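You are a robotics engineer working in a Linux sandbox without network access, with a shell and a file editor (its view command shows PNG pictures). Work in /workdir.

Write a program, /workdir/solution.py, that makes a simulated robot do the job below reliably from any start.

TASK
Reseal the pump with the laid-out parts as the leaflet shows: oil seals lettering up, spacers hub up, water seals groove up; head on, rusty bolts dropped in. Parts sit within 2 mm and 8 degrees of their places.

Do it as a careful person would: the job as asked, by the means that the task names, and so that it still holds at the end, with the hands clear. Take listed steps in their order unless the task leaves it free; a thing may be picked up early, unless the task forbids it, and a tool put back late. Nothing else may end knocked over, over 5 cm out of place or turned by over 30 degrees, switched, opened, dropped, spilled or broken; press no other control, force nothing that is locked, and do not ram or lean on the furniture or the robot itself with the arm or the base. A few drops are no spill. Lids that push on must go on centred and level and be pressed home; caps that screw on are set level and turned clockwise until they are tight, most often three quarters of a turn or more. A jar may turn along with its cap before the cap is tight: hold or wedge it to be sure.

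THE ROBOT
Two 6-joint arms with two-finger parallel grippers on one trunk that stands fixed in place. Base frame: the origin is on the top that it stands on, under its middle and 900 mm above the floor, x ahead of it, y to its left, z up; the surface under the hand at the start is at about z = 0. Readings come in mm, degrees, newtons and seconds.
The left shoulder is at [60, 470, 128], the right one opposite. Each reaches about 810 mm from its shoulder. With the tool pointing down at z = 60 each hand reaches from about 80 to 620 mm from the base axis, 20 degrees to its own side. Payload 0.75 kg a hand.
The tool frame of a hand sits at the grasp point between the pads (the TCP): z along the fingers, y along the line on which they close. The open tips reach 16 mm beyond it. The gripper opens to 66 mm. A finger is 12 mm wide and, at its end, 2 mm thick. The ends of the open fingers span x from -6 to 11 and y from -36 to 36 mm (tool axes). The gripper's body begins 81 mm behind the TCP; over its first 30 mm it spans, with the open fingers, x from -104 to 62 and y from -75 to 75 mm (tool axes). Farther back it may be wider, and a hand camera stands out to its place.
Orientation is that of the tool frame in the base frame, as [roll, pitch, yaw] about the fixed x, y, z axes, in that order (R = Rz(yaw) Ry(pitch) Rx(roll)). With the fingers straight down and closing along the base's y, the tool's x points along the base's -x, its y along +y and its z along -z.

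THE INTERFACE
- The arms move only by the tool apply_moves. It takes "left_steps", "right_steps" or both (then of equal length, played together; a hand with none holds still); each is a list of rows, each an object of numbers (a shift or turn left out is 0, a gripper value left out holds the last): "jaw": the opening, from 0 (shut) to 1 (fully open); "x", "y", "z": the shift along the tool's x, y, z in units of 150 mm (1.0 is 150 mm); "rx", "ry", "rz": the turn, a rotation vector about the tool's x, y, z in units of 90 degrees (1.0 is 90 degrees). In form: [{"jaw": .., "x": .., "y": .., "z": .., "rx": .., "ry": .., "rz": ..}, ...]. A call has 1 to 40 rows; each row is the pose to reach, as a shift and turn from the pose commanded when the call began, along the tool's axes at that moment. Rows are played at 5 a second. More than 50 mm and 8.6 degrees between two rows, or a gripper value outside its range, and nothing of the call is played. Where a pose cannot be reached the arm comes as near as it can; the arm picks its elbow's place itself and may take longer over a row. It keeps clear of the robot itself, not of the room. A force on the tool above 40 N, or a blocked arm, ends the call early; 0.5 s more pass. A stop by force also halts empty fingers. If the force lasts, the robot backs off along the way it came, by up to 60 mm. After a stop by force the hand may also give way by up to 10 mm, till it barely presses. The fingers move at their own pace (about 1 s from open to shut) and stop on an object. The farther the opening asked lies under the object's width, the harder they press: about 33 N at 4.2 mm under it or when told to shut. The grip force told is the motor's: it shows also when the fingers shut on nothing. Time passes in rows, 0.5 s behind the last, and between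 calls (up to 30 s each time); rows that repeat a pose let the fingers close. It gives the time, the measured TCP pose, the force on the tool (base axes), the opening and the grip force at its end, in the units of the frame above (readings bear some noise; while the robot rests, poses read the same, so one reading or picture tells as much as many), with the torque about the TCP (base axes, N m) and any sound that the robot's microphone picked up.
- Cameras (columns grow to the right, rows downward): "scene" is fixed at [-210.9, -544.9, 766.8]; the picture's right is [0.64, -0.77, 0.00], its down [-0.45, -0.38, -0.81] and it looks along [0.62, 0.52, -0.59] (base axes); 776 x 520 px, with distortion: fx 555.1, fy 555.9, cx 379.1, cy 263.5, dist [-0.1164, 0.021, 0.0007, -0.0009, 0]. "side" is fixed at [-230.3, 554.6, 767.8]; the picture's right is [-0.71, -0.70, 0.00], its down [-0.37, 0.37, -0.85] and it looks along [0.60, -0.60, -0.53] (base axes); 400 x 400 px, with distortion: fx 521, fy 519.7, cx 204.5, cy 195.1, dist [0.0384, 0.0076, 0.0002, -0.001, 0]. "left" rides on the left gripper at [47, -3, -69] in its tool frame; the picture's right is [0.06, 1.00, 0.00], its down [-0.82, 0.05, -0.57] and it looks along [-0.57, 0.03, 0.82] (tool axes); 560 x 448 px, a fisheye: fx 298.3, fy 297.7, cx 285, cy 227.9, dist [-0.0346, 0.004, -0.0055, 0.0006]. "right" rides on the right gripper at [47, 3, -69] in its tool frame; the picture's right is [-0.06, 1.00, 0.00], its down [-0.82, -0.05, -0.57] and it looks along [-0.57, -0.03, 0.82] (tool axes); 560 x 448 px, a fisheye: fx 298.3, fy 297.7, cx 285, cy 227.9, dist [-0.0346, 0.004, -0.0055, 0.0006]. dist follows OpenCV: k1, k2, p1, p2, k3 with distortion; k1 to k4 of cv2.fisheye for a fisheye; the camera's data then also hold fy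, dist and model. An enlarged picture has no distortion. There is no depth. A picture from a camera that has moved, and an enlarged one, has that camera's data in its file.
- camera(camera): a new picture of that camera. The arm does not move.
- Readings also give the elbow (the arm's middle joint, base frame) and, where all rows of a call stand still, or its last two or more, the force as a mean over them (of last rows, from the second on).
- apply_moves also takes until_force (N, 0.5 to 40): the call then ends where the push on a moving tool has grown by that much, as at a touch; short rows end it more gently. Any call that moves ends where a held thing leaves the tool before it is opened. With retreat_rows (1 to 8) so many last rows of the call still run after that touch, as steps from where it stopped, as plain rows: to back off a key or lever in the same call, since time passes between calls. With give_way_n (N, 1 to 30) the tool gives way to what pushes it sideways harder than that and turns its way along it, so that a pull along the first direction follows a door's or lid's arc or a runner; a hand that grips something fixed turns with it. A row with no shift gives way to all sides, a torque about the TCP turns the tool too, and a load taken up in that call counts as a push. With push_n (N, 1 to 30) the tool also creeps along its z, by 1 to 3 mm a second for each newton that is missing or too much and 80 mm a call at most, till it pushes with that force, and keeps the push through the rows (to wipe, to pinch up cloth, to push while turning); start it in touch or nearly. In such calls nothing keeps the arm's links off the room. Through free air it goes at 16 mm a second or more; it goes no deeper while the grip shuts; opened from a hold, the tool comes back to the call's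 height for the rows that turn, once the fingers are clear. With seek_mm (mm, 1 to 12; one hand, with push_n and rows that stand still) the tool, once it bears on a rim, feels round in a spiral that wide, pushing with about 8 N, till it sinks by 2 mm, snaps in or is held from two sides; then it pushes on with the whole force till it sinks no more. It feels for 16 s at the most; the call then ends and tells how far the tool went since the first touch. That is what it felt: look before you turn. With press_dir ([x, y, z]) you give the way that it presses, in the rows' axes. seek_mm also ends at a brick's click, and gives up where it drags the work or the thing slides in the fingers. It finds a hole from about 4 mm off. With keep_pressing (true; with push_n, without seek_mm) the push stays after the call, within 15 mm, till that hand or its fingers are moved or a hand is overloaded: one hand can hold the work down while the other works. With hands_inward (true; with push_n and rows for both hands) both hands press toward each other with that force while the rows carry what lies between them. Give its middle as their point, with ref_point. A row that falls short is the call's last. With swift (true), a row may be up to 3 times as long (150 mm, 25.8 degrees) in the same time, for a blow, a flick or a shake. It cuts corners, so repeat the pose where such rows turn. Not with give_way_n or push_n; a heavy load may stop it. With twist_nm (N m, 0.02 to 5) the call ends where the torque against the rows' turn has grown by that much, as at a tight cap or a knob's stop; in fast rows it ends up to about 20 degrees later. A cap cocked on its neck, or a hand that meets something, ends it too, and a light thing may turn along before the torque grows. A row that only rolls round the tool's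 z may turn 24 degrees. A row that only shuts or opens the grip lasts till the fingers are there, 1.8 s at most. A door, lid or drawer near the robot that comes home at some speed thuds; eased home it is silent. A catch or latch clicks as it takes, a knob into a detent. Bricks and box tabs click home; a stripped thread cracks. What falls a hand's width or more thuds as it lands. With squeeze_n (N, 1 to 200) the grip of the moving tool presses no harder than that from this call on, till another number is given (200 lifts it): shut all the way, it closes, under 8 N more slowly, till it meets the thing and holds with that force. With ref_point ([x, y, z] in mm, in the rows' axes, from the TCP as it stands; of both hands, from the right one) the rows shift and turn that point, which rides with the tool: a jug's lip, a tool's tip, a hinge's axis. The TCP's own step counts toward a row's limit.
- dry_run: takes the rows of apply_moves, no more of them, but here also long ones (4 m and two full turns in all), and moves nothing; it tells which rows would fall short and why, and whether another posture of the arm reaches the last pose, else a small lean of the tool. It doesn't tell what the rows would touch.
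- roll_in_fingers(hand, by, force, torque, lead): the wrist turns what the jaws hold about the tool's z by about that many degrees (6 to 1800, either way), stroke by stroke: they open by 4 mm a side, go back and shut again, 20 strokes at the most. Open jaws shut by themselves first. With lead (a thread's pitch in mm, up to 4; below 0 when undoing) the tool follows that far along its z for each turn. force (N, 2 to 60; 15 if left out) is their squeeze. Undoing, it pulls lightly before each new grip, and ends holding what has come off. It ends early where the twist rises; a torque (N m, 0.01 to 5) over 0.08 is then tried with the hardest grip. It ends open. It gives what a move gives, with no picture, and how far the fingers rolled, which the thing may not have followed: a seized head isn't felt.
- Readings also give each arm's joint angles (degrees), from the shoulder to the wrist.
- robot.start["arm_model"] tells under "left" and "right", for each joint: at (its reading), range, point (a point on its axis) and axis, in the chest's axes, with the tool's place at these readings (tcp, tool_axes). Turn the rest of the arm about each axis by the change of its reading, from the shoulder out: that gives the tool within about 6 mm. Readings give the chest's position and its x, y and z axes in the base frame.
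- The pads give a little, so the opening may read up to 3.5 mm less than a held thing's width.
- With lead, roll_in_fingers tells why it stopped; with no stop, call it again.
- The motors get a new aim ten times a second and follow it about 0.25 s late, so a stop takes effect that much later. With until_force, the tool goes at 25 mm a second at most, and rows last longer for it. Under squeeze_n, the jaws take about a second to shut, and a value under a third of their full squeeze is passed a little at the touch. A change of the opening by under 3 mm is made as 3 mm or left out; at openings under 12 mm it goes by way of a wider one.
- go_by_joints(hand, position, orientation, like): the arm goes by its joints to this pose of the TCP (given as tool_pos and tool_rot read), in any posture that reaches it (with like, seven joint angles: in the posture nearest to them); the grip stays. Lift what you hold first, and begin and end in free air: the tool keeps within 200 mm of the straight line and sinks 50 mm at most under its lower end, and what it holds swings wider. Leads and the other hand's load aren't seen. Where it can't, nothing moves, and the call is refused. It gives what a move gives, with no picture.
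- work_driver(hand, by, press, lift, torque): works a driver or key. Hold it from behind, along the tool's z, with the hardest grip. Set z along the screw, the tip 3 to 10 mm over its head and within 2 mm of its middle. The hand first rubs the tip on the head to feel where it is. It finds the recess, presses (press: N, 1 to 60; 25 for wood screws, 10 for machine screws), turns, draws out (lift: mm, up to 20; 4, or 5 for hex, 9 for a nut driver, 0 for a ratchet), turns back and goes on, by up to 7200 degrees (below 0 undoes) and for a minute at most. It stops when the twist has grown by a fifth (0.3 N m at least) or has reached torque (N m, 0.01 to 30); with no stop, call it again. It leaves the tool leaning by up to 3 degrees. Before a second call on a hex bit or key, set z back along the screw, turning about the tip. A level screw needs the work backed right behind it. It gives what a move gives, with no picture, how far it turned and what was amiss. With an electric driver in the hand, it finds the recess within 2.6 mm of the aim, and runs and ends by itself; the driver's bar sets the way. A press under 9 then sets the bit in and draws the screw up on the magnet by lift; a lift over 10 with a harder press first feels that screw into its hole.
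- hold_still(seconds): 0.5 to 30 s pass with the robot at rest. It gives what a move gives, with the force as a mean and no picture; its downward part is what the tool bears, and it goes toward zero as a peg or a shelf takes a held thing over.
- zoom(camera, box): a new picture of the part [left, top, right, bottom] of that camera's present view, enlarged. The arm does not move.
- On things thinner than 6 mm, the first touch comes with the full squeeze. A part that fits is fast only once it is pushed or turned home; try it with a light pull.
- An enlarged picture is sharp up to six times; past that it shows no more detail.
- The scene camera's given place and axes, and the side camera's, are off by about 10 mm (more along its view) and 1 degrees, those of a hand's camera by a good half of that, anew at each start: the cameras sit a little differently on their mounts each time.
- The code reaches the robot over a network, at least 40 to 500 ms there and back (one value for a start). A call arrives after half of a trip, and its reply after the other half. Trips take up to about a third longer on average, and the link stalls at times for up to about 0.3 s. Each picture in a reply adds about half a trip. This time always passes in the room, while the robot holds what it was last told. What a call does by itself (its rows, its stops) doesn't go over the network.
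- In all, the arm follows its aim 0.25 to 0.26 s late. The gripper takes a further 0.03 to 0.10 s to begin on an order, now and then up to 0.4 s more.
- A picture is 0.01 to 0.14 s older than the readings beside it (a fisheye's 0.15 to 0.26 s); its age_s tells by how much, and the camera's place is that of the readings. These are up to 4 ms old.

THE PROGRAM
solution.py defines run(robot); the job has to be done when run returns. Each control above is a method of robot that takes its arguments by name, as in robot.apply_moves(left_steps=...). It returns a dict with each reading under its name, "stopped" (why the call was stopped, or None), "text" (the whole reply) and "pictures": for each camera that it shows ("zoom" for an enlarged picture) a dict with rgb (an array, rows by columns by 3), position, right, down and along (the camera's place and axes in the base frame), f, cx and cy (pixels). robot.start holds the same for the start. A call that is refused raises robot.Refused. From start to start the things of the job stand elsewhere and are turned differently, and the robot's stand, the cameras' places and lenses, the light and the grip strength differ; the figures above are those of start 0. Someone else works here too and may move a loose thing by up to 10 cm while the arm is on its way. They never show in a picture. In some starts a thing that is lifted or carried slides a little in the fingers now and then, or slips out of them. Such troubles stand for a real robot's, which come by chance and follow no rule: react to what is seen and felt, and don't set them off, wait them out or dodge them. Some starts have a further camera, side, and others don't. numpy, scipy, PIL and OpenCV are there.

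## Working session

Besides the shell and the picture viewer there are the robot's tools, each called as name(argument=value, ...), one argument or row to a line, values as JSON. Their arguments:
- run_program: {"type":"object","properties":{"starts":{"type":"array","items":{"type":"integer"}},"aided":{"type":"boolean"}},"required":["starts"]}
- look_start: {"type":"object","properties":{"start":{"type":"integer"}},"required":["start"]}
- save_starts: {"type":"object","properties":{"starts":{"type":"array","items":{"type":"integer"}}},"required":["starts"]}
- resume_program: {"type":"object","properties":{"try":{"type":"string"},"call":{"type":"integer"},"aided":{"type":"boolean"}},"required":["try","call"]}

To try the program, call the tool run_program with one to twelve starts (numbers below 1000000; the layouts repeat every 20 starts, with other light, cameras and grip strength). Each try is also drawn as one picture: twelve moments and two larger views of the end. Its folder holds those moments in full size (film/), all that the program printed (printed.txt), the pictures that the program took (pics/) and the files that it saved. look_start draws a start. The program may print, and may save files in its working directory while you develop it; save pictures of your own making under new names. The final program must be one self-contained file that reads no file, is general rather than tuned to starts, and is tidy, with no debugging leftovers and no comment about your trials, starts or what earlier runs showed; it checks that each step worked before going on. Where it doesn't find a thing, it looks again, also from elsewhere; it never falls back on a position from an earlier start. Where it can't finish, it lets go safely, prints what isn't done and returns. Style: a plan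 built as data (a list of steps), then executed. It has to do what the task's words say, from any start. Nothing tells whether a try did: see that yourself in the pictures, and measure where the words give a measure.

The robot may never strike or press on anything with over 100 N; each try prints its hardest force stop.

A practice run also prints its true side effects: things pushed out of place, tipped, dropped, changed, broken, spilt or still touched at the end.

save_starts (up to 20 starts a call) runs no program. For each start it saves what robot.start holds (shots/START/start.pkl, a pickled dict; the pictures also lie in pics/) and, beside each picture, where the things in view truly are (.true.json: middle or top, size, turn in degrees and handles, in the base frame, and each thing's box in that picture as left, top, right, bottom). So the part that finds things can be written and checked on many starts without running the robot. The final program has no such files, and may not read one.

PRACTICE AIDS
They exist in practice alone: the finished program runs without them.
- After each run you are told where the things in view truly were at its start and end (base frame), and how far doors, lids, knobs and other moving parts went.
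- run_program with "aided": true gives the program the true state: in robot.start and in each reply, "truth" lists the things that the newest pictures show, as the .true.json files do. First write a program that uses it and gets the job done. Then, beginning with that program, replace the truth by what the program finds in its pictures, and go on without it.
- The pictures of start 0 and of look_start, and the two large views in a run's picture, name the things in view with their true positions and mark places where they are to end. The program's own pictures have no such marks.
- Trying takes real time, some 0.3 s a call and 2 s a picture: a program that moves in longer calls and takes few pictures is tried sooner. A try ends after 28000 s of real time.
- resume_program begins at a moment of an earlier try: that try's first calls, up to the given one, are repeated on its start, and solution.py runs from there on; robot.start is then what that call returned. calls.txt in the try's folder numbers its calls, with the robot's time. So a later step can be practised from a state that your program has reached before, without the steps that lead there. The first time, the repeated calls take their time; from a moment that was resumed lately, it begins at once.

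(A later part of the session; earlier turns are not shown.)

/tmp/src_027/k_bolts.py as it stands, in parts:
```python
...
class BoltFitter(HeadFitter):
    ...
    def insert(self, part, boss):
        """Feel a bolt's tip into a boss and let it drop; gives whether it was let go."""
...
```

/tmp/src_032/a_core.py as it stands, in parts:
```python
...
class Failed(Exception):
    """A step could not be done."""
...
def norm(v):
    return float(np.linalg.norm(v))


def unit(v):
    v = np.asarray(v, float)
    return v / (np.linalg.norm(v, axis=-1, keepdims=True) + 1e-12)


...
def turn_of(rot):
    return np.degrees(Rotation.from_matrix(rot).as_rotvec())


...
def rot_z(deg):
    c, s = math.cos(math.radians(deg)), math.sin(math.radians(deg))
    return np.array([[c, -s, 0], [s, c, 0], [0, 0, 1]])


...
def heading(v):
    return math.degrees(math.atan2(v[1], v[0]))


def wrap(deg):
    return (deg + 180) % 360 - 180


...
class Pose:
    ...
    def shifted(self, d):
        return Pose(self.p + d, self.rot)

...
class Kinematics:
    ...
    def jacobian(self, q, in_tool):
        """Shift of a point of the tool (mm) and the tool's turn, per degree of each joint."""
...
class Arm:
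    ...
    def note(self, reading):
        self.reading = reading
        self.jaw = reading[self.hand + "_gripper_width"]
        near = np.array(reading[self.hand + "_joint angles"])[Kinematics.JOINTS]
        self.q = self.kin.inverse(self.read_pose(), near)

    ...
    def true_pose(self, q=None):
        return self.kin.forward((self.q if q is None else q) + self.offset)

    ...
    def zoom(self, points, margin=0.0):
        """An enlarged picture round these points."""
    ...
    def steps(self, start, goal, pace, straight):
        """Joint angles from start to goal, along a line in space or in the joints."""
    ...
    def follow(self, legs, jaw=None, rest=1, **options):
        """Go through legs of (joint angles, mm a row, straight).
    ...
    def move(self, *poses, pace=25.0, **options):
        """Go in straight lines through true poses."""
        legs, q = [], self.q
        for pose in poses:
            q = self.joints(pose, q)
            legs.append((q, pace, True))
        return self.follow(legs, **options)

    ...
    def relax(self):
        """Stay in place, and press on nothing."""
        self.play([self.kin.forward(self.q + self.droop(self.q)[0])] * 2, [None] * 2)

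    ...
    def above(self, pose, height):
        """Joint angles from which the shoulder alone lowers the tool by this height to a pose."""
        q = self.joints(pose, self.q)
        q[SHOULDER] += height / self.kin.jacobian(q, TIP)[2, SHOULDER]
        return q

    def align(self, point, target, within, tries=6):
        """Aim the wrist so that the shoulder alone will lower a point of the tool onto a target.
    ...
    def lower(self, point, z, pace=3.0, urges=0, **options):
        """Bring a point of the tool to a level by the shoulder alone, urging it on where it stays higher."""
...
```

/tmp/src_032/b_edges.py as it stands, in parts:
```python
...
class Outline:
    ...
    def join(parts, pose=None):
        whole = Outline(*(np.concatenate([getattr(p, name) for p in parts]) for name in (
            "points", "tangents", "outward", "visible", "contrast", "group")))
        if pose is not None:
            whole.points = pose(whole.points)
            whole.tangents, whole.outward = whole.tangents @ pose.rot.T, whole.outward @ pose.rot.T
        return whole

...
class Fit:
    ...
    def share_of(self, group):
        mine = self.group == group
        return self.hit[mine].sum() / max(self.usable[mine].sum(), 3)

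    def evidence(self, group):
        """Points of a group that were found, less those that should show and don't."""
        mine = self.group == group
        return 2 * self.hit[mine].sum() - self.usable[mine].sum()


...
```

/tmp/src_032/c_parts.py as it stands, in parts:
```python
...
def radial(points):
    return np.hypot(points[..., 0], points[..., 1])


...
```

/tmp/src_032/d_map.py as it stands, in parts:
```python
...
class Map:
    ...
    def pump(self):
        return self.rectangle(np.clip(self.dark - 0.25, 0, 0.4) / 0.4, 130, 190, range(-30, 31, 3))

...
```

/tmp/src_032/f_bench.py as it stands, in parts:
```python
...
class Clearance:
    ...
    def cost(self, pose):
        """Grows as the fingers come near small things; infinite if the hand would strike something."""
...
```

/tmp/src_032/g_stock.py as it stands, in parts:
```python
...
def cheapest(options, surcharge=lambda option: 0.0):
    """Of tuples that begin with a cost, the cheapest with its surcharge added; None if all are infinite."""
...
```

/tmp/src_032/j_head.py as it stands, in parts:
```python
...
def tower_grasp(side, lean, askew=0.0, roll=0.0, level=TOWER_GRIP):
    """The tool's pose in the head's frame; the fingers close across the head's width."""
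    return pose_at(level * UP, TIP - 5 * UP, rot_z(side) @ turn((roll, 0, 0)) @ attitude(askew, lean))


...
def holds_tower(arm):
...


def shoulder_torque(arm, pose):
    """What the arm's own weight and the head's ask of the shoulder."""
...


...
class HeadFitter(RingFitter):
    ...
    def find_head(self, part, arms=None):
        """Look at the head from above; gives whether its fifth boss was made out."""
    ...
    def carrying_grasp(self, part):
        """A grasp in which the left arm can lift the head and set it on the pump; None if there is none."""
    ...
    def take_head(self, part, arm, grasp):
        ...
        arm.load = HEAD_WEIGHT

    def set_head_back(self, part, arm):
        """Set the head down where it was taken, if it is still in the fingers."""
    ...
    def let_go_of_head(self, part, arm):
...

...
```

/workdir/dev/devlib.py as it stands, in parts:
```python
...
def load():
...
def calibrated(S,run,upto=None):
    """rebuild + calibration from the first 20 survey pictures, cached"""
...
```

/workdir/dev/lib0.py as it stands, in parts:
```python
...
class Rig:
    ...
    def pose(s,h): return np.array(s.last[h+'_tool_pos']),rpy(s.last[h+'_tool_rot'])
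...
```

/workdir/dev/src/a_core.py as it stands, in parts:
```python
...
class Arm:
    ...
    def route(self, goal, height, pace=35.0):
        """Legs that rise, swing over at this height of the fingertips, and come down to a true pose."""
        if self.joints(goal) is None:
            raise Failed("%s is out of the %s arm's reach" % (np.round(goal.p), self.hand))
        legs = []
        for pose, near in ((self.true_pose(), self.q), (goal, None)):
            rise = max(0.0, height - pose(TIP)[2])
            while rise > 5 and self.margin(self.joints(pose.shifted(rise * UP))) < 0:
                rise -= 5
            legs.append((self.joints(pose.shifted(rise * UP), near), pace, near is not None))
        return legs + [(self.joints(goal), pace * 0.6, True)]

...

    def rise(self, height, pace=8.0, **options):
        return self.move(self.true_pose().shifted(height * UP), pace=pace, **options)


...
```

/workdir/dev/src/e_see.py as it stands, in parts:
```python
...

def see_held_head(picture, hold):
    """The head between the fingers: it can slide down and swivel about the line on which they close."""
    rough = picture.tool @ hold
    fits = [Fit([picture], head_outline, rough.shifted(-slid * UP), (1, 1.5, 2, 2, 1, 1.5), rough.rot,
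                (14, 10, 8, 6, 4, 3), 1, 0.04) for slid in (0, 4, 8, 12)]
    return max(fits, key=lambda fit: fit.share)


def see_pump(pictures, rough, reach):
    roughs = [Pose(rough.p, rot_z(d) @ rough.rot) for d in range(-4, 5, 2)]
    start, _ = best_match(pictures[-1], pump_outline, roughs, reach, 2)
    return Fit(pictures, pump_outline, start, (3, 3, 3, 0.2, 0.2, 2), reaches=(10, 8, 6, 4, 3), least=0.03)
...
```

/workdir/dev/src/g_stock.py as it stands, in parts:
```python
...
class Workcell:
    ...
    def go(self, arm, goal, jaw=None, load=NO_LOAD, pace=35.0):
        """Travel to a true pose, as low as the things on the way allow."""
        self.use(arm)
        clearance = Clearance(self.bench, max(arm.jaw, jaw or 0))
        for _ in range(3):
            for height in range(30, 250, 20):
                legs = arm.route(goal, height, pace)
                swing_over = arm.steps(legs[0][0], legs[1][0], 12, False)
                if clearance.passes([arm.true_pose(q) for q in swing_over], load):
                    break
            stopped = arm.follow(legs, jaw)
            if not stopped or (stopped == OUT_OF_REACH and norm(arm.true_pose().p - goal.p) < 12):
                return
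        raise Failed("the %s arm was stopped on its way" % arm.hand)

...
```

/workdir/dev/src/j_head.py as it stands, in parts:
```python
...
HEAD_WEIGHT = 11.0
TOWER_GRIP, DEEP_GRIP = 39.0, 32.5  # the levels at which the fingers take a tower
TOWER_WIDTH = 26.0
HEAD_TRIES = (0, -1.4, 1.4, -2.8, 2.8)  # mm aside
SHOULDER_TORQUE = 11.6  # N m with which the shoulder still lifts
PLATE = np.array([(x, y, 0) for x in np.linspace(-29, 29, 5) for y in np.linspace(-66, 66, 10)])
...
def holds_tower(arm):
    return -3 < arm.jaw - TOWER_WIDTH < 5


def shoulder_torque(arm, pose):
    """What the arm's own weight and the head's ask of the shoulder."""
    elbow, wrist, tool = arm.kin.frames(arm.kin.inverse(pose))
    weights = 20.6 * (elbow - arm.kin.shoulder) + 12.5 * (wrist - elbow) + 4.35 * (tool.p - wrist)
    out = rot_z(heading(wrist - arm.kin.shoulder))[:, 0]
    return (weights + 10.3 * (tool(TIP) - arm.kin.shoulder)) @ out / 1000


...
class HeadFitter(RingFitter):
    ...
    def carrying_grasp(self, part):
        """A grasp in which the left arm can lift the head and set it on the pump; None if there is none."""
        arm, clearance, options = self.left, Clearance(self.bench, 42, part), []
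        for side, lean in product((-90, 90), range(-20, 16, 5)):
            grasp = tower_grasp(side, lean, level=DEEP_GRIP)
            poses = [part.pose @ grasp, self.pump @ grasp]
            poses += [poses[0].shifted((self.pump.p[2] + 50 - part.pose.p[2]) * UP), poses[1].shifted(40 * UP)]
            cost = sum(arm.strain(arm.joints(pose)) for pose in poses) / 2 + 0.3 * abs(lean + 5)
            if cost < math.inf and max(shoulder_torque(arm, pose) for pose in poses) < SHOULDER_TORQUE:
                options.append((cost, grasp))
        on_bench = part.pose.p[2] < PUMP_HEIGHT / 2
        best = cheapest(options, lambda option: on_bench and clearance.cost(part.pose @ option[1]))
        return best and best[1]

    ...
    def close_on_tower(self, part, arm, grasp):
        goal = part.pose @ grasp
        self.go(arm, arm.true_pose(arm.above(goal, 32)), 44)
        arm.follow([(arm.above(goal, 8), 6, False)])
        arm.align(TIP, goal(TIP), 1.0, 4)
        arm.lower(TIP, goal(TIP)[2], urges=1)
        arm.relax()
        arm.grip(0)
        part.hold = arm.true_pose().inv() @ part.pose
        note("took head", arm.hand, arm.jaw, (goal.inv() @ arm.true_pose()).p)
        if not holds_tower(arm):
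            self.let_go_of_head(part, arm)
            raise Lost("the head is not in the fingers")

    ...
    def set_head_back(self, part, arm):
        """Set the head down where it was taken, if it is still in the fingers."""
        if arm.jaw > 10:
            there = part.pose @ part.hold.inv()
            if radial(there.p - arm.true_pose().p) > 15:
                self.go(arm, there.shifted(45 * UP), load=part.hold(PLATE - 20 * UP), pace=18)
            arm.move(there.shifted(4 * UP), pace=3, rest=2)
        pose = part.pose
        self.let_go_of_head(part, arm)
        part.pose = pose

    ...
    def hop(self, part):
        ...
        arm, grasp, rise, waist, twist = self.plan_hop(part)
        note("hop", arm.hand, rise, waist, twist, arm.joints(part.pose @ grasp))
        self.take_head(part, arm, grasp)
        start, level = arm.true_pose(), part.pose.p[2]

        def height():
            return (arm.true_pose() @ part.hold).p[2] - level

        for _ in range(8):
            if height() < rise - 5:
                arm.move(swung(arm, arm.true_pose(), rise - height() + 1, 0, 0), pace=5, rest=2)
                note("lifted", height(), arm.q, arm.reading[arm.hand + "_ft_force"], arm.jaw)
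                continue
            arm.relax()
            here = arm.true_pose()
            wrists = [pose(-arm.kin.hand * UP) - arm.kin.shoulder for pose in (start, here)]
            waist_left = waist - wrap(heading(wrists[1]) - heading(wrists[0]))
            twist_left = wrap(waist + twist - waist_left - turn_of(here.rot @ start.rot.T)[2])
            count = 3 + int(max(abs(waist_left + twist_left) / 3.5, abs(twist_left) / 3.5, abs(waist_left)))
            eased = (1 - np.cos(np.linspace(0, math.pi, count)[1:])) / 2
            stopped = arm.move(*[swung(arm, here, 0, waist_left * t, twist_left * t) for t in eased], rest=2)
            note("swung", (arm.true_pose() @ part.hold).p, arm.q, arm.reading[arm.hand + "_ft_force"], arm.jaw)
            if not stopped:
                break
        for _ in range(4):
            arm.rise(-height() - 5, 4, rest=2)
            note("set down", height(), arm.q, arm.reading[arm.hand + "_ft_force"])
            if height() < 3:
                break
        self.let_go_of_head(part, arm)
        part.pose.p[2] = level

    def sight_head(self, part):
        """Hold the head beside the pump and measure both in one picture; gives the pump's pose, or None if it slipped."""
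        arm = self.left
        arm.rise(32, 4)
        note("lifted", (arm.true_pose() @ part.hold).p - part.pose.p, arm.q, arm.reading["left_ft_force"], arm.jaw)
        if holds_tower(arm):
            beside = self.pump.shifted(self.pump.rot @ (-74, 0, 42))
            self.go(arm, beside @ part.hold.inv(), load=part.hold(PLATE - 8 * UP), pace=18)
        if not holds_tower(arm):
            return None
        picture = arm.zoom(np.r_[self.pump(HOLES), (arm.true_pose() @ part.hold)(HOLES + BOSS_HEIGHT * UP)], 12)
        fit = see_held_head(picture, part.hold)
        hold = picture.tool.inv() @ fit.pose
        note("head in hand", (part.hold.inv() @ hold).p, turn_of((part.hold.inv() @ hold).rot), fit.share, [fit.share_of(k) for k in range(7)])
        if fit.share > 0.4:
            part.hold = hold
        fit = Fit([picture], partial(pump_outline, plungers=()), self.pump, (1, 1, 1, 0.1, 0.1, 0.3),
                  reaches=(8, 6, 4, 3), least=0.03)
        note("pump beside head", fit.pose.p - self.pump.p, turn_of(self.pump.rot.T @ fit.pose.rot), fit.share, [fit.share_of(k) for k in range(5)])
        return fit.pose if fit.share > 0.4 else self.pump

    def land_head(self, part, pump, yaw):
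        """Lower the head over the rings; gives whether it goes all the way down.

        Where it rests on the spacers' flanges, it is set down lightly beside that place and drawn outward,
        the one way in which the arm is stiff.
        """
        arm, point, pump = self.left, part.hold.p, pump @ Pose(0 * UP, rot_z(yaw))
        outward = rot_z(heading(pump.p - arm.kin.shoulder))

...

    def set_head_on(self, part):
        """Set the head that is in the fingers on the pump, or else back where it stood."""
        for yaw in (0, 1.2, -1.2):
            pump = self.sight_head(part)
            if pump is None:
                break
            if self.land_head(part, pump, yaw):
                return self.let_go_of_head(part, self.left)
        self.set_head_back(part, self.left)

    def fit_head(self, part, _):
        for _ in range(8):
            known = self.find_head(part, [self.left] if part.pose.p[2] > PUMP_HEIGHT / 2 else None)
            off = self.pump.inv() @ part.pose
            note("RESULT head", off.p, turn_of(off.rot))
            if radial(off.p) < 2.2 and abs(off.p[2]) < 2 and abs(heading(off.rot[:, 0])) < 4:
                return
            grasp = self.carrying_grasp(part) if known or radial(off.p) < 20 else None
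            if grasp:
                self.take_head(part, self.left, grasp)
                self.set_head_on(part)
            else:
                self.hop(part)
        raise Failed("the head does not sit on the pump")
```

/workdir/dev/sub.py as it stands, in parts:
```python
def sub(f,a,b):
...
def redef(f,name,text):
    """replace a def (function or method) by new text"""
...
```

```bash
cd /workdir; for d in runs/031_start48 runs/031_start50 runs/031_start41; do echo "== $d $(grep -c . $d/out.txt)"; sed -n '/=== STEP head/,/=== STEP bolt in boss 1/p' $d/out.txt | grep -E 'took head|head in hand|pump beside|over pump|peck|touch|drawn|RESULT head|LOST|FAILED' | cut -c1-130 | sed -n '5,70p'; done; cat dev/exp12.py | head -80
```

```text
== runs/031_start48 269
[409] head in hand [ 0.17  0.43 -1.95] [ 0.36 -0.19 -0.29] 0.80 [1.00 0.60 1.00 1.00 1.00 0.78 0.63]
[409] pump beside head [-1.04  0.02 -0.69] [-0.01  0.    0.05] 0.95 [1.00 1.00 1.00 0.75 1.00]
[416] over pump [1.29 0.69 8.71] [ 0.06 -0.77 -0.25] [-11.90 6.40 17.10]
[422] peck 0 [-1.39  0.29 20.97]
[423] touch [-1.12  1.2   8.8 ]
[424] drawn [0.9  0.5  7.67]
[425] over pump [1.07 1.94 5.99] [0.37 1.58 0.29] [-13.20 7.50 13.80]
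[430] peck -1.40 [-1.85 -1.13 16.78]
[431] touch [-0.79 -1.76  9.31]
[432] drawn [ 0.93 -1.16  9.29]
[433] over pump [ 0.62 -1.38  9.23] [-0.11 -0.18 -0.49] [-12.70 4.80 16.90]
[440] peck 1.40 [-1.05  3.   17.73]
[441] touch [0.29 2.94 9.12]
[442] drawn [0.63 2.82 9.07]
[443] over pump [2.16 2.24 8.9 ] [-0.    0.03  0.33] [-16.00 8.20 15.90]
[447] peck -2.80 [-1.32 -3.28 16.69]
[448] touch [-1.17 -1.15  9.33]
[449] drawn [ 1.42 -0.9   7.41]
[450] over pump [ 0.57 -1.43  1.29] [-0.36  0.76  0.77] [-10.70 6.10 6.10]
[455] RESULT head [-0.39 -0.7  -0.94] [ 0.    0.03 -0.59]
== runs/031_start50 240
[454] head in hand [-0.87 -0.88 -3.96] [-0.   -0.09  0.04] 0.81 [1.00 1.00 0.96 0.95 0.83 0.83 0.53]
[454] pump beside head [-0.17 -0.62 -0.1 ] [-0.    0.    0.03] 0.83 [1.00 1.00 0.15 1.00 1.00]
[462] over pump [ 1.27 -0.98  5.22] [-0.48 -0.35  0.06] [-12.40 12.10 3.60]
[467] peck 0 [-1.15 -0.06 18.12]
[468] touch [ 0.36 -0.17  8.11]
[469] drawn [ 1.13 -0.12  8.2 ]
[470] over pump [ 0.74 -0.86  8.  ] [ 0.3   0.08 -0.16] [-11.50 10.60 9.20]
[476] peck -1.40 [-1.79 -1.25 17.84]
[477] touch [-1.04 -0.31 16.66]
[478] drawn [ 1.93 -0.57 16.49]
[479] over pump [ 0.64 -2.97 14.  ] [-1.7   0.08  0.62] [-8.90 8.10 18.00]
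[486] peck 1.40 [-1.3   0.62 14.17]
[487] touch [-1.41  0.62 13.89]
[488] drawn [ 1.93  0.94 14.05]
[489] over pump [ 1.97 -0.75 13.84] [ 0.56 -1.11 -0.33] [-11.80 10.70 17.40]
[496] peck -2.80 [-1.57 -2.14 15.7 ]
[497] touch [-0.74 -1.4  14.71]
[498] drawn [ 2.23 -2.5  14.45]
[499] over pump [ 0.02 -3.67 13.77] [-2.14  0.74  1.13] [-14.60 15.60 15.60]
[506] peck 2.80 [-1.82  1.83 16.97]
[507] touch [-0.13  2.12 14.61]
[508] drawn [ 0.81  1.96 14.57]
[509] over pump [ 1.86  0.84 14.29] [ 1.57 -1.88 -1.37] [-7.10 3.10 20.10]
[517] RESULT head [-253.69 -140.13  -82.83] [-0.01 -0.05 20.07]
[522] took head left 26.90 [-1.55 -0.39 -3.  ]
[525] head in hand [-0.32 -0.22 -4.33] [-0.22 -0.18  0.55] 0.84 [0.88 1.00 1.00 0.96 1.00 0.82 0.64]
[525] pump beside head [-0.28 -0.42 -0.08] [-0.    0.   -0.01] 0.91 [1.00 1.00 0.71 0.83 1.00]
[535] over pump [1.41 1.81 9.41] [-0.17 -0.3  -0.13] [-7.20 8.60 10.90]
[542] peck 0 [-2.49  0.15 23.13]
[543] touch [-0.56 -1.1  19.56]
[544] drawn [ 4.2  -1.   16.53]
[545] over pump [ 1.63 -5.13 10.06] [ 0.42 -0.08 -1.55] [-9.10 7.60 11.50]
[552] peck -1.40 [-2.61 -0.72 19.46]
[553] touch [-0.23 -3.19 13.88]
[554] drawn [ 1.58 -3.11 13.86]
[555] over pump [-0.44 -4.69  8.9 ] [-0.2   0.78 -0.43] [-8.70 7.90 9.60]
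[562] peck 1.40 [-0.89  2.39 17.9 ]
[563] touch [-2.69  2.37 11.87]
[564] drawn [ 2.02  1.53 10.78]
[565] over pump [ 3.05 -0.71  7.19] [-0.29  0.36  0.94] [-12.60 11.20 7.30]
[572] peck -2.80 [-2.11 -2.87 17.58]
[573] touch [-2.66 -2.92 10.84]
[574] drawn [ 2.02 -4.06  9.54]
[575] over pump [-0.33 -5.83  8.52] [-0.99  0.26 -0.05] [-11.10 9.90 9.60]
[582] peck 2.80 [-1.81  4.07 17.46]
[583] touch [-2.26  3.46 12.79]
[584] drawn [ 1.52  1.32 11.2 ]
[585] over pump [ 4.4 -0.1  7.9] [-0.17 -0.22  0.86] [-10.90 11.00 7.80]
[588] head in hand [ 0.58  0.2  -9.55] [-0.87  0.47  0.26] 0.45 [0.21 0.44 0.49 0.58 0.48 0.43 0.48]
[588] pump beside head [-0.17 -0.7  -0.2 ] [ 0.   -0.    0.01] 1.00 [1.00 1.00 1.00 1.00 1.00]
[601] over pump [-0.34  0.35  2.35] [ 0.37 -0.14 -0.5 ] [-9.30 7.80 0.70]
[608] RESULT head [-6.39  1.49  4.1 ] [-0.01 -0.04  4.39]
[620] took head left 0.00 [ -6.52  -2.98 -34.89]
[623] LOST the head is not in the fingers
[669] LOST the head is not where it stood
[715] LOST the head is not where it stood
[761] LOST the head is not where it stood
[761] FAILED Lost('the head is not where it stood')
== runs/031_start41 209
[493] RESULT head [-234.13 -153.65  -83.26] [-0.15  0.09 50.1 ]
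[500] took head left 30.20 [-0.88  0.34  2.74]
[503] head in hand [  0.63   1.86 -15.06] [ 0.31 -0.17 -1.24] 0.82 [0.79 1.00 1.00 0.91 1.00 0.85 0.57]
[503] pump beside head [-0.52 -0.07 -0.11] [ 0.   -0.   -0.04] 0.96 [1.00 1.00 0.83 0.96 1.00]
[521] over pump [ 1.49  0.1  17.04] [-0.34 -0.12  0.4 ] [-15.60 13.10 19.40]
[528] peck 0 [-0.51 -0.29 45.39]
[529] touch [-2.91  0.31 20.19]
[530] drawn [ 3.89  0.22 20.69]
[531] over pump [ 3.66 -2.11 16.69] [ 0.74  0.66 -0.3 ] [-14.40 11.40 18.20]
[534] peck -1.40 [-1.52 -1.11 42.52]
[535] touch [-2.55 -0.01 21.45]
[536] drawn [ 2.19 -0.   19.1 ]
[537] over pump [ 2.22 -3.11 17.  ] [-0.14  0.59  0.28] [-10.30 7.80 21.10]
[544] peck 1.40 [-1.29  2.43 42.21]
[545] touch [-2.35  2.5  21.42]
[546] drawn [ 3.14  1.59 21.16]
[547] over pump [ 4.14 -1.64 16.66] [ 0.45 -0.04 -0.2 ] [-6.40 4.30 23.70]
[554] peck -2.80 [-0.3  -2.58 43.01]
[555] touch [-1.13 -1.43 20.3 ]
[556] drawn [ 4.01 -1.97 20.4 ]
[557] over pump [ 1.27 -4.75 16.83] [-0.74  0.99  0.48] [-13.40 11.00 19.00]
[560] peck 2.80 [-1.57  3.13 39.97]
[561] touch [-2.74  3.51 21.23]
[562] drawn [ 1.89  3.95 19.99]
[563] over pump [ 5.27  0.22 16.77] [ 0.55 -0.53 -0.05] [-9.70 8.00 22.40]
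[571] LOST the head is not where it stood
[613] LOST no head was found
[659] LOST the head is not where it stood
[701] LOST no head was found
[701] FAILED Lost('no head was found')
import sys; sys.path.insert(0,'/workdir/dev')
from devlib import *
import traceback
S=load()
from sol import *
note=lambda *a: S.note(*a)
def measure(w,part,arm,hold0,tag):
    p=arm.zoom((arm.true_pose()@part.hold)(HOLES+BOSS_HEIGHT*UP),14)
    fit=see_held_head(p,part.hold); hold=p.tool.inv()@fit.pose
    d=hold0.inv()@hold
    note('M',tag,'t %.1f'%arm.reading['time'],d.p,turn_of(d.rot),'share %.2f'%fit.share,'w',arm.jaw,'gf',arm.reading[arm.hand+'_gripper_force'],'tip',hold.inv()(TIP))
    if fit.share>0.4: part.hold=hold
    return hold
def trial(w,part,arm,grasp,tag,far):
    note('TRIAL',tag,arm.hand,arm.joints(part.pose@grasp))
    w.take_head(part,arm,grasp); level=part.pose.p[2]; there=arm.true_pose()
    h0=measure(w,part,arm,part.hold,'0')
    if far: arm.move(swung(arm,arm.true_pose(),27,0,0),pace=5,rest=2)
    else: arm.rise(32,4)
    if holds_tower(arm):
        measure(w,part,arm,h0,'1')
        arm.note(arm.robot.hold_still(seconds=10))
        if holds_tower(arm): measure(w,part,arm,h0,'2')
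    if not holds_tower(arm): note('DROPPED',tag)
    else:
        goal=part.pose@part.hold.inv()
        goal=Pose(goal.p,there.rot)
        arm.move(goal.shifted(-3*UP),pace=4,rest=2)
    pose=part.pose
    w.let_go_of_head(part,arm); part.pose=pose
    w.find_head(part)
def pick(w,part,level,lean,far):
    c=Clearance(w.bench,42,part); best=[]
    for side,askew,arm in product((-90,90),(0,),w.arms if far else [w.left]):
        g=tower_grasp(side,lean,askew,0,level); pose=part.pose@g; q=arm.joints(pose)
        if not closes_on_tower(g) or c.cost(pose)>0 or arm.margin(q)<3 or q[ELBOW]<40: continue
        best.append((shoulder_torque(arm,pose),arm,g))
    return min(best,key=lambda b:b[0])[1:] if best else None
def run(robot):
    t0=time.time(); r=begin(S,robot); r.deadline=t0+30*60; w=S.Mechanic(r)
    try:
        w.take_stock(); savecal(w.arms,'cal.pkl'); part=w.choose('head'); w.find_head(part)
        if which() in (54,34,42,36):
            for level,lean in ((42,-12),(39,-40),(42,-26),(36,-40),(39,-26),(42,-40),(39,-12),(44,-12),(36,-26),(33,-50),(39,-50)):
                o=pick(w,part,level,lean,True)
                if o: trial(w,part,*o,('far',level,lean),True)
        for _ in range(3):
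            if w.carrying_grasp(part): break
            w.hop(part); w.find_head(part)
        for level,lean in ((39,-5),(42,-5),(36,-5),(32.5,-5),(44.5,-5),(39,-20),(36,-20),(42,-20),(39,-35),(36,-35),(39,10),(33,-45),(39,-5),(42,-5)):
            o=pick(w,part,level,lean,False)
            if o: trial(w,part,*o,('near',level,lean),False)
    except TimeUp: note('TIME CAP')
    except Exception: note(traceback.format_exc())
    print('calls',r.n)
```

```bash
cd /workdir; cat > /tmp/edit33.py <<'EOF'
import sys; sys.path.insert(0,'/workdir/dev')
from sub import *
sub('j_head','''TOWER_GRIP, DEEP_GRIP = 39.0, 32.5  # the levels at which the fingers take a tower
TOWER_WIDTH = 26.0
HEAD_TRIES = (0, -1.4, 1.4, -2.8, 2.8)  # mm aside
''','''TOWER_GRIP, CARRYING_GRIP = 39.0, 37.5  # the levels at which the fingers take a tower
TOWER_WIDTH = 26.0
# Where the head is aimed on the pump, try after try: mm aside, degrees of twist.
HEAD_SEARCH = [(0, 0), (0, 0), (0, 0), (1.6, 0), (-1.6, 0), (0, 1.3), (0, -1.3), (3, 0), (-3, 0)]
''')
sub('j_head','level=DEEP_GRIP','level=CARRYING_GRIP')
sub('j_head','return -3 < arm.jaw - TOWER_WIDTH < 5','return -3 < arm.jaw - TOWER_WIDTH < 7\n\n\ndef is_empty(arm):\n    return arm.jaw < 10')
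sub('j_head','''        arm.lower(TIP, goal(TIP)[2], urges=1)
        arm.relax()
''','''        arm.lower(TIP, goal(TIP)[2], urges=1)
        note("round tower", (goal.inv() @ arm.true_pose())(TIP) - TIP)
        wrist = arm.true_pose()(-arm.kin.hand * UP)
        arm.align(TIP, wrist + unit(goal(TIP) - wrist) * norm(arm.true_pose()(TIP) - wrist), 1.3, 3)
        arm.relax()
''')
sub('j_head','note("took head", arm.hand, arm.jaw, (goal.inv() @ arm.true_pose()).p)','note("took head", arm.hand, arm.jaw, (goal.inv() @ arm.true_pose())(TIP) - TIP, arm.reading[arm.hand + "_gripper_force"], arm.reading["time"])')
sub('j_head','        if arm.jaw > 10:\n','        if not is_empty(arm):\n')
sub('j_head','''        for _ in range(8):
            if height() < rise - 5:''','''        for _ in range(8):
            if not holds_tower(arm):
                break
            if height() < rise - 5:''')
sub('j_head','''        for _ in range(4):
            arm.rise(-height() - 5, 4, rest=2)
            note("set down", height(), arm.q, arm.reading[arm.hand + "_ft_force"])
            if height() < 3:
                break
''','''        if is_empty(arm):
            return self.set_head_back(part, arm)
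        for _ in range(4):
            before = height()
            arm.rise(-before - 5, 4, rest=2)
            note("set down", height(), arm.q, arm.reading[arm.hand + "_ft_force"], arm.jaw, arm.reading["time"])
            if not 3 < height() < before - 3:
                break
''')
redef('j_head','sight_head','''
    def sight_pump(self, grasp):
        """The pump as seen from the posture in which the head will be set on it, so that the arm's errors cancel."""
        self.go(self.left, (self.pump @ grasp).shifted(5 * UP), 50)
        fit = Fit([self.left.zoom(self.pump(HOLES), 12)], partial(pump_outline, plungers=()), self.pump,
                  (1, 1, 1, 0.1, 0.1, 0.3), reaches=(8, 6, 4, 3), least=0.03)
        note("seat", fit.pose.p - self.pump.p, turn_of(self.pump.rot.T @ fit.pose.rot), fit.share, [fit.share_of(k) for k in range(5)])
        return fit.pose if fit.share > 0.4 else self.pump

    def see_head_in_hand(self, part):
        """Measure how the head sits in the left hand; gives its pose."""
        arm = self.left
        picture = arm.zoom((arm.true_pose() @ part.hold)(HOLES + BOSS_HEIGHT * UP), 14)
        fit = see_held_head(picture, part.hold)
        note("head in hand", (part.hold.inv() @ picture.tool.inv() @ fit.pose).p, turn_of((picture.tool @ part.hold).rot.T @ fit.pose.rot), fit.share, arm.jaw, arm.reading["time"])
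        if fit.share > 0.4:
            part.hold = picture.tool.inv() @ fit.pose
        return arm.true_pose() @ part.hold
''')
redef('j_head','land_head','''
    def land_head(self, part, seat):
        """Lower the head over the rings; where it rests on the spacers' flanges, rub it about till it sinks.

        In a weak grip it creeps down all the while it hangs, so it is looked at before each move.
        """
        arm, taken, across = self.left, part.hold.p, rot_z(heading(seat.p - self.left.kin.shoulder))[:, 1]
        for aside, twist in HEAD_SEARCH:
            if is_empty(arm):
                return
            head = self.see_head_in_hand(part)
            point, height = part.hold.p, head.p[2] - seat.p[2]
            note("over pump", aside, twist, (head.p - seat.p) @ rot_z(heading(across) - 90), turn_of(seat.rot.T @ head.rot), arm.reading["left_ft_force"])
            if height < 2:
                return
            if height > 12.5:
                crept = max(0.0, norm(point - taken) - 2.5)
                arm.follow([(arm.above(seat.shifted(5 * UP) @ part.hold.inv(), 20), 4, True)], rest=2)
                arm.align(point, seat(8 * UP), 0.8, 1 if crept > 2 else 4)
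                note("aligned", (arm.true_pose()(point) - seat.p) @ rot_z(heading(across) - 90), arm.reading["time"])
                arm.lower(point, seat.p[2] + 3.5 + 0.6 * crept, rest=2)
            else:
                spin = twist + wrap(heading(seat.rot[:, 0]) - heading(head.rot[:, 0]))
                arm.rub(point, seat.p + aside * across + (height - 4.5) * UP, spin, 4)
            note("came to", (arm.true_pose()(point) - seat.p) @ rot_z(heading(across) - 90), arm.reading["time"])
            if arm.true_pose()(point)[2] < seat.p[2] + 5.8:
                arm.lower(point, seat.p[2] - 5, 2, rest=2)
''')
redef('j_head','set_head_on','''
    def set_head_on(self, part, seat):
        """Set the head that is in the fingers on the pump and let go of it."""
        arm = self.left
        if is_on_pump(part):
            arm.rise(2, 2, rest=2)
        else:
            self.go(arm, seat.shifted(42 * UP) @ part.hold.inv(), load=part.hold(PLATE - 8 * UP), pace=18)
        self.land_head(part, seat)
        dropped = is_empty(arm)
        self.let_go_of_head(part, arm)
        if dropped:
            part.pose = seat.shifted(3 * UP)
''')
redef('j_head','fit_head','''
    def fit_head(self, part, _):
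        seat = self.pump
        for _ in range(8):
            known = self.find_head(part, [self.left] if is_on_pump(part) else None)
            off = self.pump.inv() @ part.pose
            note("RESULT head", off.p, turn_of(off.rot))
            if radial(off.p) < 2.2 and abs(off.p[2]) < 2 and abs(heading(off.rot[:, 0])) < 4:
                return
            grasp = self.carrying_grasp(part) if known or is_on_pump(part) else None
            if grasp is None:
                self.hop(part)
                continue
            if not is_on_pump(part):
                seat = self.sight_pump(grasp)
                self.find_head(part)
            self.take_head(part, self.left, grasp)
            self.set_head_on(part, seat)
        raise Failed("the head does not sit on the pump")
''')
sub('j_head','''        on_bench = part.pose.p[2] < PUMP_HEIGHT / 2
        best = cheapest(options, lambda option: on_bench and clearance.cost(part.pose @ option[1]))
''','''        best = cheapest(options, lambda option: 0.0 if is_on_pump(part) else clearance.cost(part.pose @ option[1]))
''')
sub('j_head','def shoulder_torque(','def is_on_pump(part):\n    return part.pose.p[2] > PUMP_HEIGHT / 2\n\n\ndef shoulder_torque(')
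sub('a_core','''        legs = []
        for pose, near in''','''        legs = [(self.joints(self.true_pose().shifted(8 * UP), self.q), 4, True)] if self.load else []
        for pose, near in''')
sub('g_stock','arm.steps(legs[0][0], legs[1][0], 12, False)','arm.steps(legs[-3][0], legs[-2][0], 12, False)')
sub('a_core','''    def rise(self, height''','''    def rub(self, point, target, spin, reach):
        """Bear down and rock the wrist to and fro: only while a load slides can the soft waist bring it to a target."""
        joints, turns = [SHOULDER, FOREARM, WRIST, ROLL], np.zeros(6)
        slopes = self.kin.jacobian(self.q + self.offset, point)[[0, 1, 2, 5]]
        turns[joints] = np.linalg.solve(slopes[:, joints], np.r_[target - self.true_pose()(point), spin])
        stroke = np.eye(6)[WRIST] * reach / radial(slopes[:, WRIST])
        self.follow([(self.q + turns + way * stroke, 1.5, False) for way in (-1, 1, -1, 1, 0)], rest=2)

    def rise(self, height''')
redef('e_see','see_held_head','''
def see_held_head(picture, hold):
    """The head between the fingers: it can slide down and swivel about the line on which they close."""
    rough, fits = picture.tool @ hold, []
    for slid in (1, 5, 9, 13, 17, -3):
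        fits.append(Fit([picture], head_outline, rough.shifted(-slid * UP), (1, 1.5, 2, 2, 1, 1.5), rough.rot,
                        (14, 10, 8, 6, 4, 3), 1, 0.04))
        if fits[-1].share > 0.68:
            break
    return max(fits, key=lambda fit: fit.share)
''')
EOF
python /tmp/edit33.py && cat dev/devlib.py | head -120
```

```text
import sys, pickle, time, os, glob, types, builtins, json
import numpy as np
np.set_printoptions(suppress=True,linewidth=200,precision=2)
def source(): return '\n\n'.join(open(f).read().rstrip()+'\n' for f in sorted(glob.glob('/workdir/dev/src/*.py')))
def load():
    m=types.ModuleType('sol'); src=source(); fn='/tmp/sol_%d.py'%(hash(src)%10**8); open(fn,'w').write(src); exec(compile(src,fn,'exec'),m.__dict__); sys.modules['sol']=m; return m
class TimeUp(BaseException): pass
class Proxy:
    """logs every call to log.pkl (a stream)"""
    def __init__(s,robot):
        s._r=robot; s.start=robot.start; s.Refused=robot.Refused; s._f=open('log.pkl','wb'); s.n=0; s._dump(('start',{},robot.start)); s.out=open('out.txt','w')
    def _dump(s,e):
        import cv2
        n,k,r=e; r=dict(r)
        if r.get('pictures'): r['pictures']={c:dict(p,rgb=cv2.imencode('.png',p['rgb'],[cv2.IMWRITE_PNG_COMPRESSION,1])[1]) for c,p in r['pictures'].items()}
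        pickle.dump((n,k,r),s._f); s._f.flush()
    def say(s,*a): builtins.print('[%d]'%s.n,*a,file=s.out,flush=True)
    def __getattr__(s,name):
        def f(**k):
            if time.time()>s.__dict__.get('deadline',1e99): raise TimeUp()
            t=time.time(); r=getattr(s._r,name)(**k); s.n+=1; s._dump((name,k,dict(r,real=time.time()-t)))
            if r.get('stopped'): s.say('STOPPED',r['stopped'])
            return r
        return f
def readlog(run):
    import cv2
    f=open(f'/workdir/runs/{run}/log.pkl','rb'); L=[]
    while True:
        try: L.append(pickle.load(f))
        except Exception: break
    return L
def dec(r):
    import cv2
    r=dict(r)
    if r.get('pictures'): r['pictures']={c:dict(p,rgb=cv2.imdecode(p['rgb'],1)) for c,p in r['pictures'].items()}
    return r
class Fake:
    def __init__(s,L): s.start=dec(L[0][2]); s.Refused=Exception
def rebuild(S,run,upto=None):
    """arms and pictures of a logged run (pictures carry .n, the call number)"""
    L=readlog(run); rb=Fake(L); arms={h:S.Arm(rb,h) for h in S.HANDS}; P=[]
    for n,(name,k,r) in enumerate(L[:upto]):
        if n==0: continue
        if 'left_tool_pos' in r:
            for a in arms.values(): a.note(r)
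        if name in('camera','zoom') and k['camera'] in arms:
            p=S.Picture(list(dec(r)['pictures'].values())[0],arms[k['camera']]); p.n=n; P.append(p)
    return L,arms,P
def truth(i):
    T={}
    for c in ['scene','left','right','side']:
        for th in json.load(open(f'/workdir/shots/{i%20}/pics/000_{c}.true.json'))['things']: T[(th['name'],tuple(th['centre']))]=th
    return list(T.values())
def calibrated(S,run,upto=None):
    """rebuild + calibration from the first 20 survey pictures, cached"""
    L,arms,P=rebuild(S,run,upto); f=f'/workdir/runs/{run}/cal.pkl'
    if not os.path.exists(f):
        sv=[]
        for h in S.HANDS: sv+=[p for p in P if p.arm is arms[h] and p.dist is not None][:len(S.SURVEY)]
        X=S.calibrate(list(arms.values()),sv); savecal(arms.values(),f,X)
    loadcal(S,arms.values(),f)
    for p in P: p.locate()
    for a in arms.values():
        own=[p for p in P if p.arm is a and p.dist is not None][:len(S.SURVEY)]
        if len(own)==len(S.SURVEY): a.open_view=S.open_view(own)
    return L,arms,P
def savecal(arms,f,X=None):
    pickle.dump(dict({a.hand:(a.offset,a.mount.p,a.mount.rot,a.given_mount.p,a.given_mount.rot,a.given_bias) for a in arms},X=X),open(f,'wb'))
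def loadcal(S,arms,f):
    C=pickle.load(open(f,'rb'))
    for a in arms:
        c=C[a.hand]; a.offset=c[0]; a.mount=S.Pose(c[1],c[2]); a.given_mount=S.Pose(c[3],c[4]); a.given_bias=c[5]
    return C.get('X')
def show(ims,out='/tmp/m.png',cols=2,scale=1.0):
    sys.path.insert(0,'/workdir'); from mont import mont
    mont([np.ascontiguousarray(np.clip(i[...,::-1] if i.ndim==3 else i,0,255).astype(np.uint8)) for i in ims],out,cols,scale)
def gam(im,g=0.55): return (255*(np.clip(im,0,255)/255.)**g).astype(np.uint8)
def draw(p,outs,g=0.55,im=None,col=(0,255,0),sc=1):
    import cv2
    if im is None:
        im=gam(p.rgb,g).copy()
        if sc!=1: im=cv2.resize(im,None,fx=sc,fy=sc,interpolation=cv2.INTER_CUBIC)
    for o in (outs if isinstance(outs,list) else [outs]):
        for u,v in zip(p.project(o.points),o.visible):
            if v and np.abs(u).max()<3000: cv2.circle(im,tuple(np.int32(((u+0.5)*sc-0.5)*8).tolist()),8,col,-1,cv2.LINE_AA,3)
    return im
def commands(S,L,hand):
    """commanded pose after each call, None where unknown"""
    from scipy.spatial.transform import Rotation
    out=[]; c=None
    for name,k,r in L:
        if name=='go_by_joints' and k['hand']==hand: c=S.Pose(k['position'],Rotation.from_euler('xyz',k['orientation'],degrees=True).as_matrix())
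        if name=='apply_moves' and hand+'_steps' in k and c is not None:
            w=k[hand+'_steps'][-1]; c=c@S.Pose(150*np.array([w[a] for a in 'xyz']),S.turn(90*np.array([w['r'+a] for a in 'xyz'])))
            if r['stopped'] or 'out of reach' in r['text']: c=None
        out.append(c)
    return out
def fmt(a):
    if isinstance(a,(float,np.floating)): return '%.2f'%a
    if isinstance(a,(list,tuple)): return '['+' '.join(map(fmt,a))+']'
    return str(a)
def begin(S,robot):
    r=Proxy(robot); S.note=lambda *a: r.say(*map(fmt,a)); return r
def checkpoint(w,r,tag):
    for a in w.arms: a.robot=None
    pickle.dump(w,open('ck_%s.pkl'%tag,'wb'))
    for a in w.arms: a.robot=r
    r.say('CHECKPOINT',tag)
def restore(S,r,run,tag):
    w=pickle.load(open(f'/workdir/runs/{run}/ck_{tag}.pkl','rb'))
    for a in w.arms: a.robot=r
    savecal(w.arms,'cal.pkl')
    return w
def which():
    import re
    return int(re.search(r'start(\d+)',os.getcwd())[1])
```

```bash
cd /workdir; cat > /tmp/th.py <<'EOF'
import sys,re; sys.path.insert(0,'/workdir/dev')
from devlib import *
S=load(); S.note=lambda *a: None
from sol import *
from multiprocessing import Pool
def one(run):
    L,arms,P=calibrated(S,run); byn={p.n:p for p in P}; out=[]; cnt=0
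    for l in open(f'runs/{run}/out.txt'):
        m=re.match(r"\[(\d+)\] M \[near (\S+) (\S+)\]|\[(\d+)\] TRIAL \[(\w+) (\S+) (\S+)\]",l)
        if m and m[4]: tag=(m[5],float(m[6]),float(m[7]))
        m=re.match(r"\[(\d+)\] M 1 ",l)
        if m and tag[0]=='near' and tag[2]>-21 and tag[1]<40 and cnt<2:
            cnt+=1; p=byn[int(m[1])]
            fits=[Fit([p],head_outline,(p.tool@tower_grasp(s,tag[2],level=tag[1]).inv()).shifted(-d*UP),(2,2,2,2,1,1.5),np.eye(3),(24,14,10,8,6,4,3),1,0.04) for s in (-90,90) for d in (0,4,8)]
            f=max(fits,key=lambda f:f.evidence(4)+50*f.share); res=[]
            for d in (-3,0,2,3,4,7,11,15,18):
                t=time.process_time(); g=see_held_head(p,p.tool.inv()@f.pose.shifted(d*UP)); res.append('%.1f/%.2f/%.1fs'%(norm(g.pose.p-f.pose.p),g.share,time.process_time()-t))
            out.append(f'{run} {f.share:.2f} '+' '.join(res))
    return out
runs=sorted(os.path.basename(d) for d in glob.glob('runs/032_*'))
with Pool(6) as p:
    for o in p.map(one,runs): print(*o,sep='\n')
EOF
OMP_NUM_THREADS=1 OPENBLAS_NUM_THREADS=1 python /tmp/th.py
```

```text
032_start23 0.87 0.1/0.85/0.0s 0.1/0.84/0.0s 0.0/0.87/0.0s 0.0/0.87/0.0s 0.0/0.87/0.0s 0.1/0.88/0.0s 0.1/0.88/0.1s 0.1/0.88/0.1s 0.0/0.88/0.1s
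032_start23 0.86 0.1/0.84/0.0s 0.0/0.85/0.0s 0.0/0.86/0.0s 0.0/0.86/0.0s 0.0/0.86/0.0s 0.1/0.88/0.0s 0.1/0.88/0.1s 0.1/0.88/0.1s 0.1/0.87/0.1s
032_start28 0.77 0.1/0.73/0.0s 0.2/0.72/0.0s 0.3/0.71/0.0s 0.3/0.71/0.0s 0.4/0.73/0.0s 0.5/0.72/0.0s 0.5/0.72/0.1s 0.5/0.72/0.1s 0.5/0.73/0.1s
032_start28 0.79 0.1/0.78/0.0s 0.1/0.77/0.0s 0.1/0.77/0.0s 0.2/0.77/0.0s 0.2/0.76/0.0s 0.3/0.75/0.0s 0.3/0.75/0.1s 0.3/0.75/0.1s 0.3/0.75/0.1s
032_start34 0.75 0.2/0.75/0.0s 0.2/0.74/0.0s 0.2/0.74/0.0s 0.2/0.74/0.0s 0.3/0.74/0.0s 0.3/0.72/0.0s 0.3/0.72/0.1s 0.3/0.72/0.1s 0.3/0.72/0.1s
032_start34 0.81 0.4/0.79/0.0s 0.2/0.79/0.0s 0.1/0.79/0.0s 0.1/0.78/0.0s 0.1/0.78/0.0s 0.1/0.78/0.0s 0.1/0.78/0.1s 0.1/0.78/0.1s 0.1/0.78/0.1s
032_start35 0.83 0.1/0.83/0.0s 0.0/0.83/0.0s 0.1/0.83/0.0s 0.1/0.83/0.0s 0.2/0.83/0.0s 0.3/0.83/0.0s 0.3/0.83/0.1s 0.3/0.83/0.1s 0.2/0.83/0.1s
032_start35 0.78 0.1/0.77/0.0s 0.1/0.79/0.0s 0.0/0.78/0.0s 0.0/0.78/0.0s 0.0/0.78/0.0s 0.1/0.78/0.0s 0.1/0.78/0.1s 0.1/0.78/0.1s 0.1/0.78/0.1s


032_start42 0.89 0.0/0.88/0.0s 0.1/0.89/0.0s 0.1/0.88/0.0s 0.1/0.88/0.0s 0.2/0.88/0.0s 0.3/0.89/0.0s 0.3/0.89/0.1s 0.3/0.89/0.1s 0.2/0.89/0.2s
032_start42 0.86 0.1/0.86/0.0s 0.0/0.86/0.0s 0.1/0.86/0.0s 0.1/0.85/0.0s 0.1/0.85/0.0s 0.2/0.84/0.0s 0.2/0.84/0.1s 0.2/0.84/0.1s 0.2/0.84/0.2s
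032_start49 0.75 0.1/0.78/0.0s 0.1/0.77/0.0s 0.1/0.76/0.0s 0.1/0.76/0.0s 0.1/0.75/0.0s 0.2/0.73/0.0s 0.2/0.73/0.1s 0.2/0.73/0.1s 0.2/0.74/0.1s
032_start49 0.75 0.1/0.74/0.0s 0.1/0.75/0.0s 0.0/0.75/0.0s 0.0/0.75/0.0s 0.1/0.76/0.0s 0.2/0.79/0.0s 0.2/0.79/0.1s 0.2/0.79/0.1s 0.2/0.78/0.1s
032_start50 0.82 0.0/0.81/0.0s 0.0/0.82/0.0s 0.0/0.82/0.0s 0.0/0.82/0.0s 0.0/0.82/0.0s 0.1/0.82/0.0s 0.1/0.82/0.1s 0.1/0.82/0.1s 0.0/0.82/0.1s
032_start50 0.82 0.1/0.81/0.0s 0.0/0.81/0.0s 0.0/0.82/0.0s 0.0/0.81/0.0s 0.0/0.81/0.0s 0.0/0.81/0.0s 0.0/0.81/0.1s 0.0/0.81/0.1s 0.0/0.82/0.1s


032_start58 0.76 0.1/0.76/0.0s 0.1/0.76/0.0s 0.0/0.77/0.0s 0.0/0.77/0.0s 0.1/0.77/0.0s 0.3/0.76/0.0s 0.3/0.76/0.1s 0.3/0.76/0.1s 0.1/0.77/0.1s
032_start58 0.71 0.1/0.72/0.0s 0.1/0.71/0.0s 0.1/0.71/0.0s 0.1/0.71/0.0s 0.1/0.71/0.0s 0.2/0.72/0.0s 0.2/0.72/0.1s 0.2/0.72/0.1s 0.2/0.72/0.1s
```

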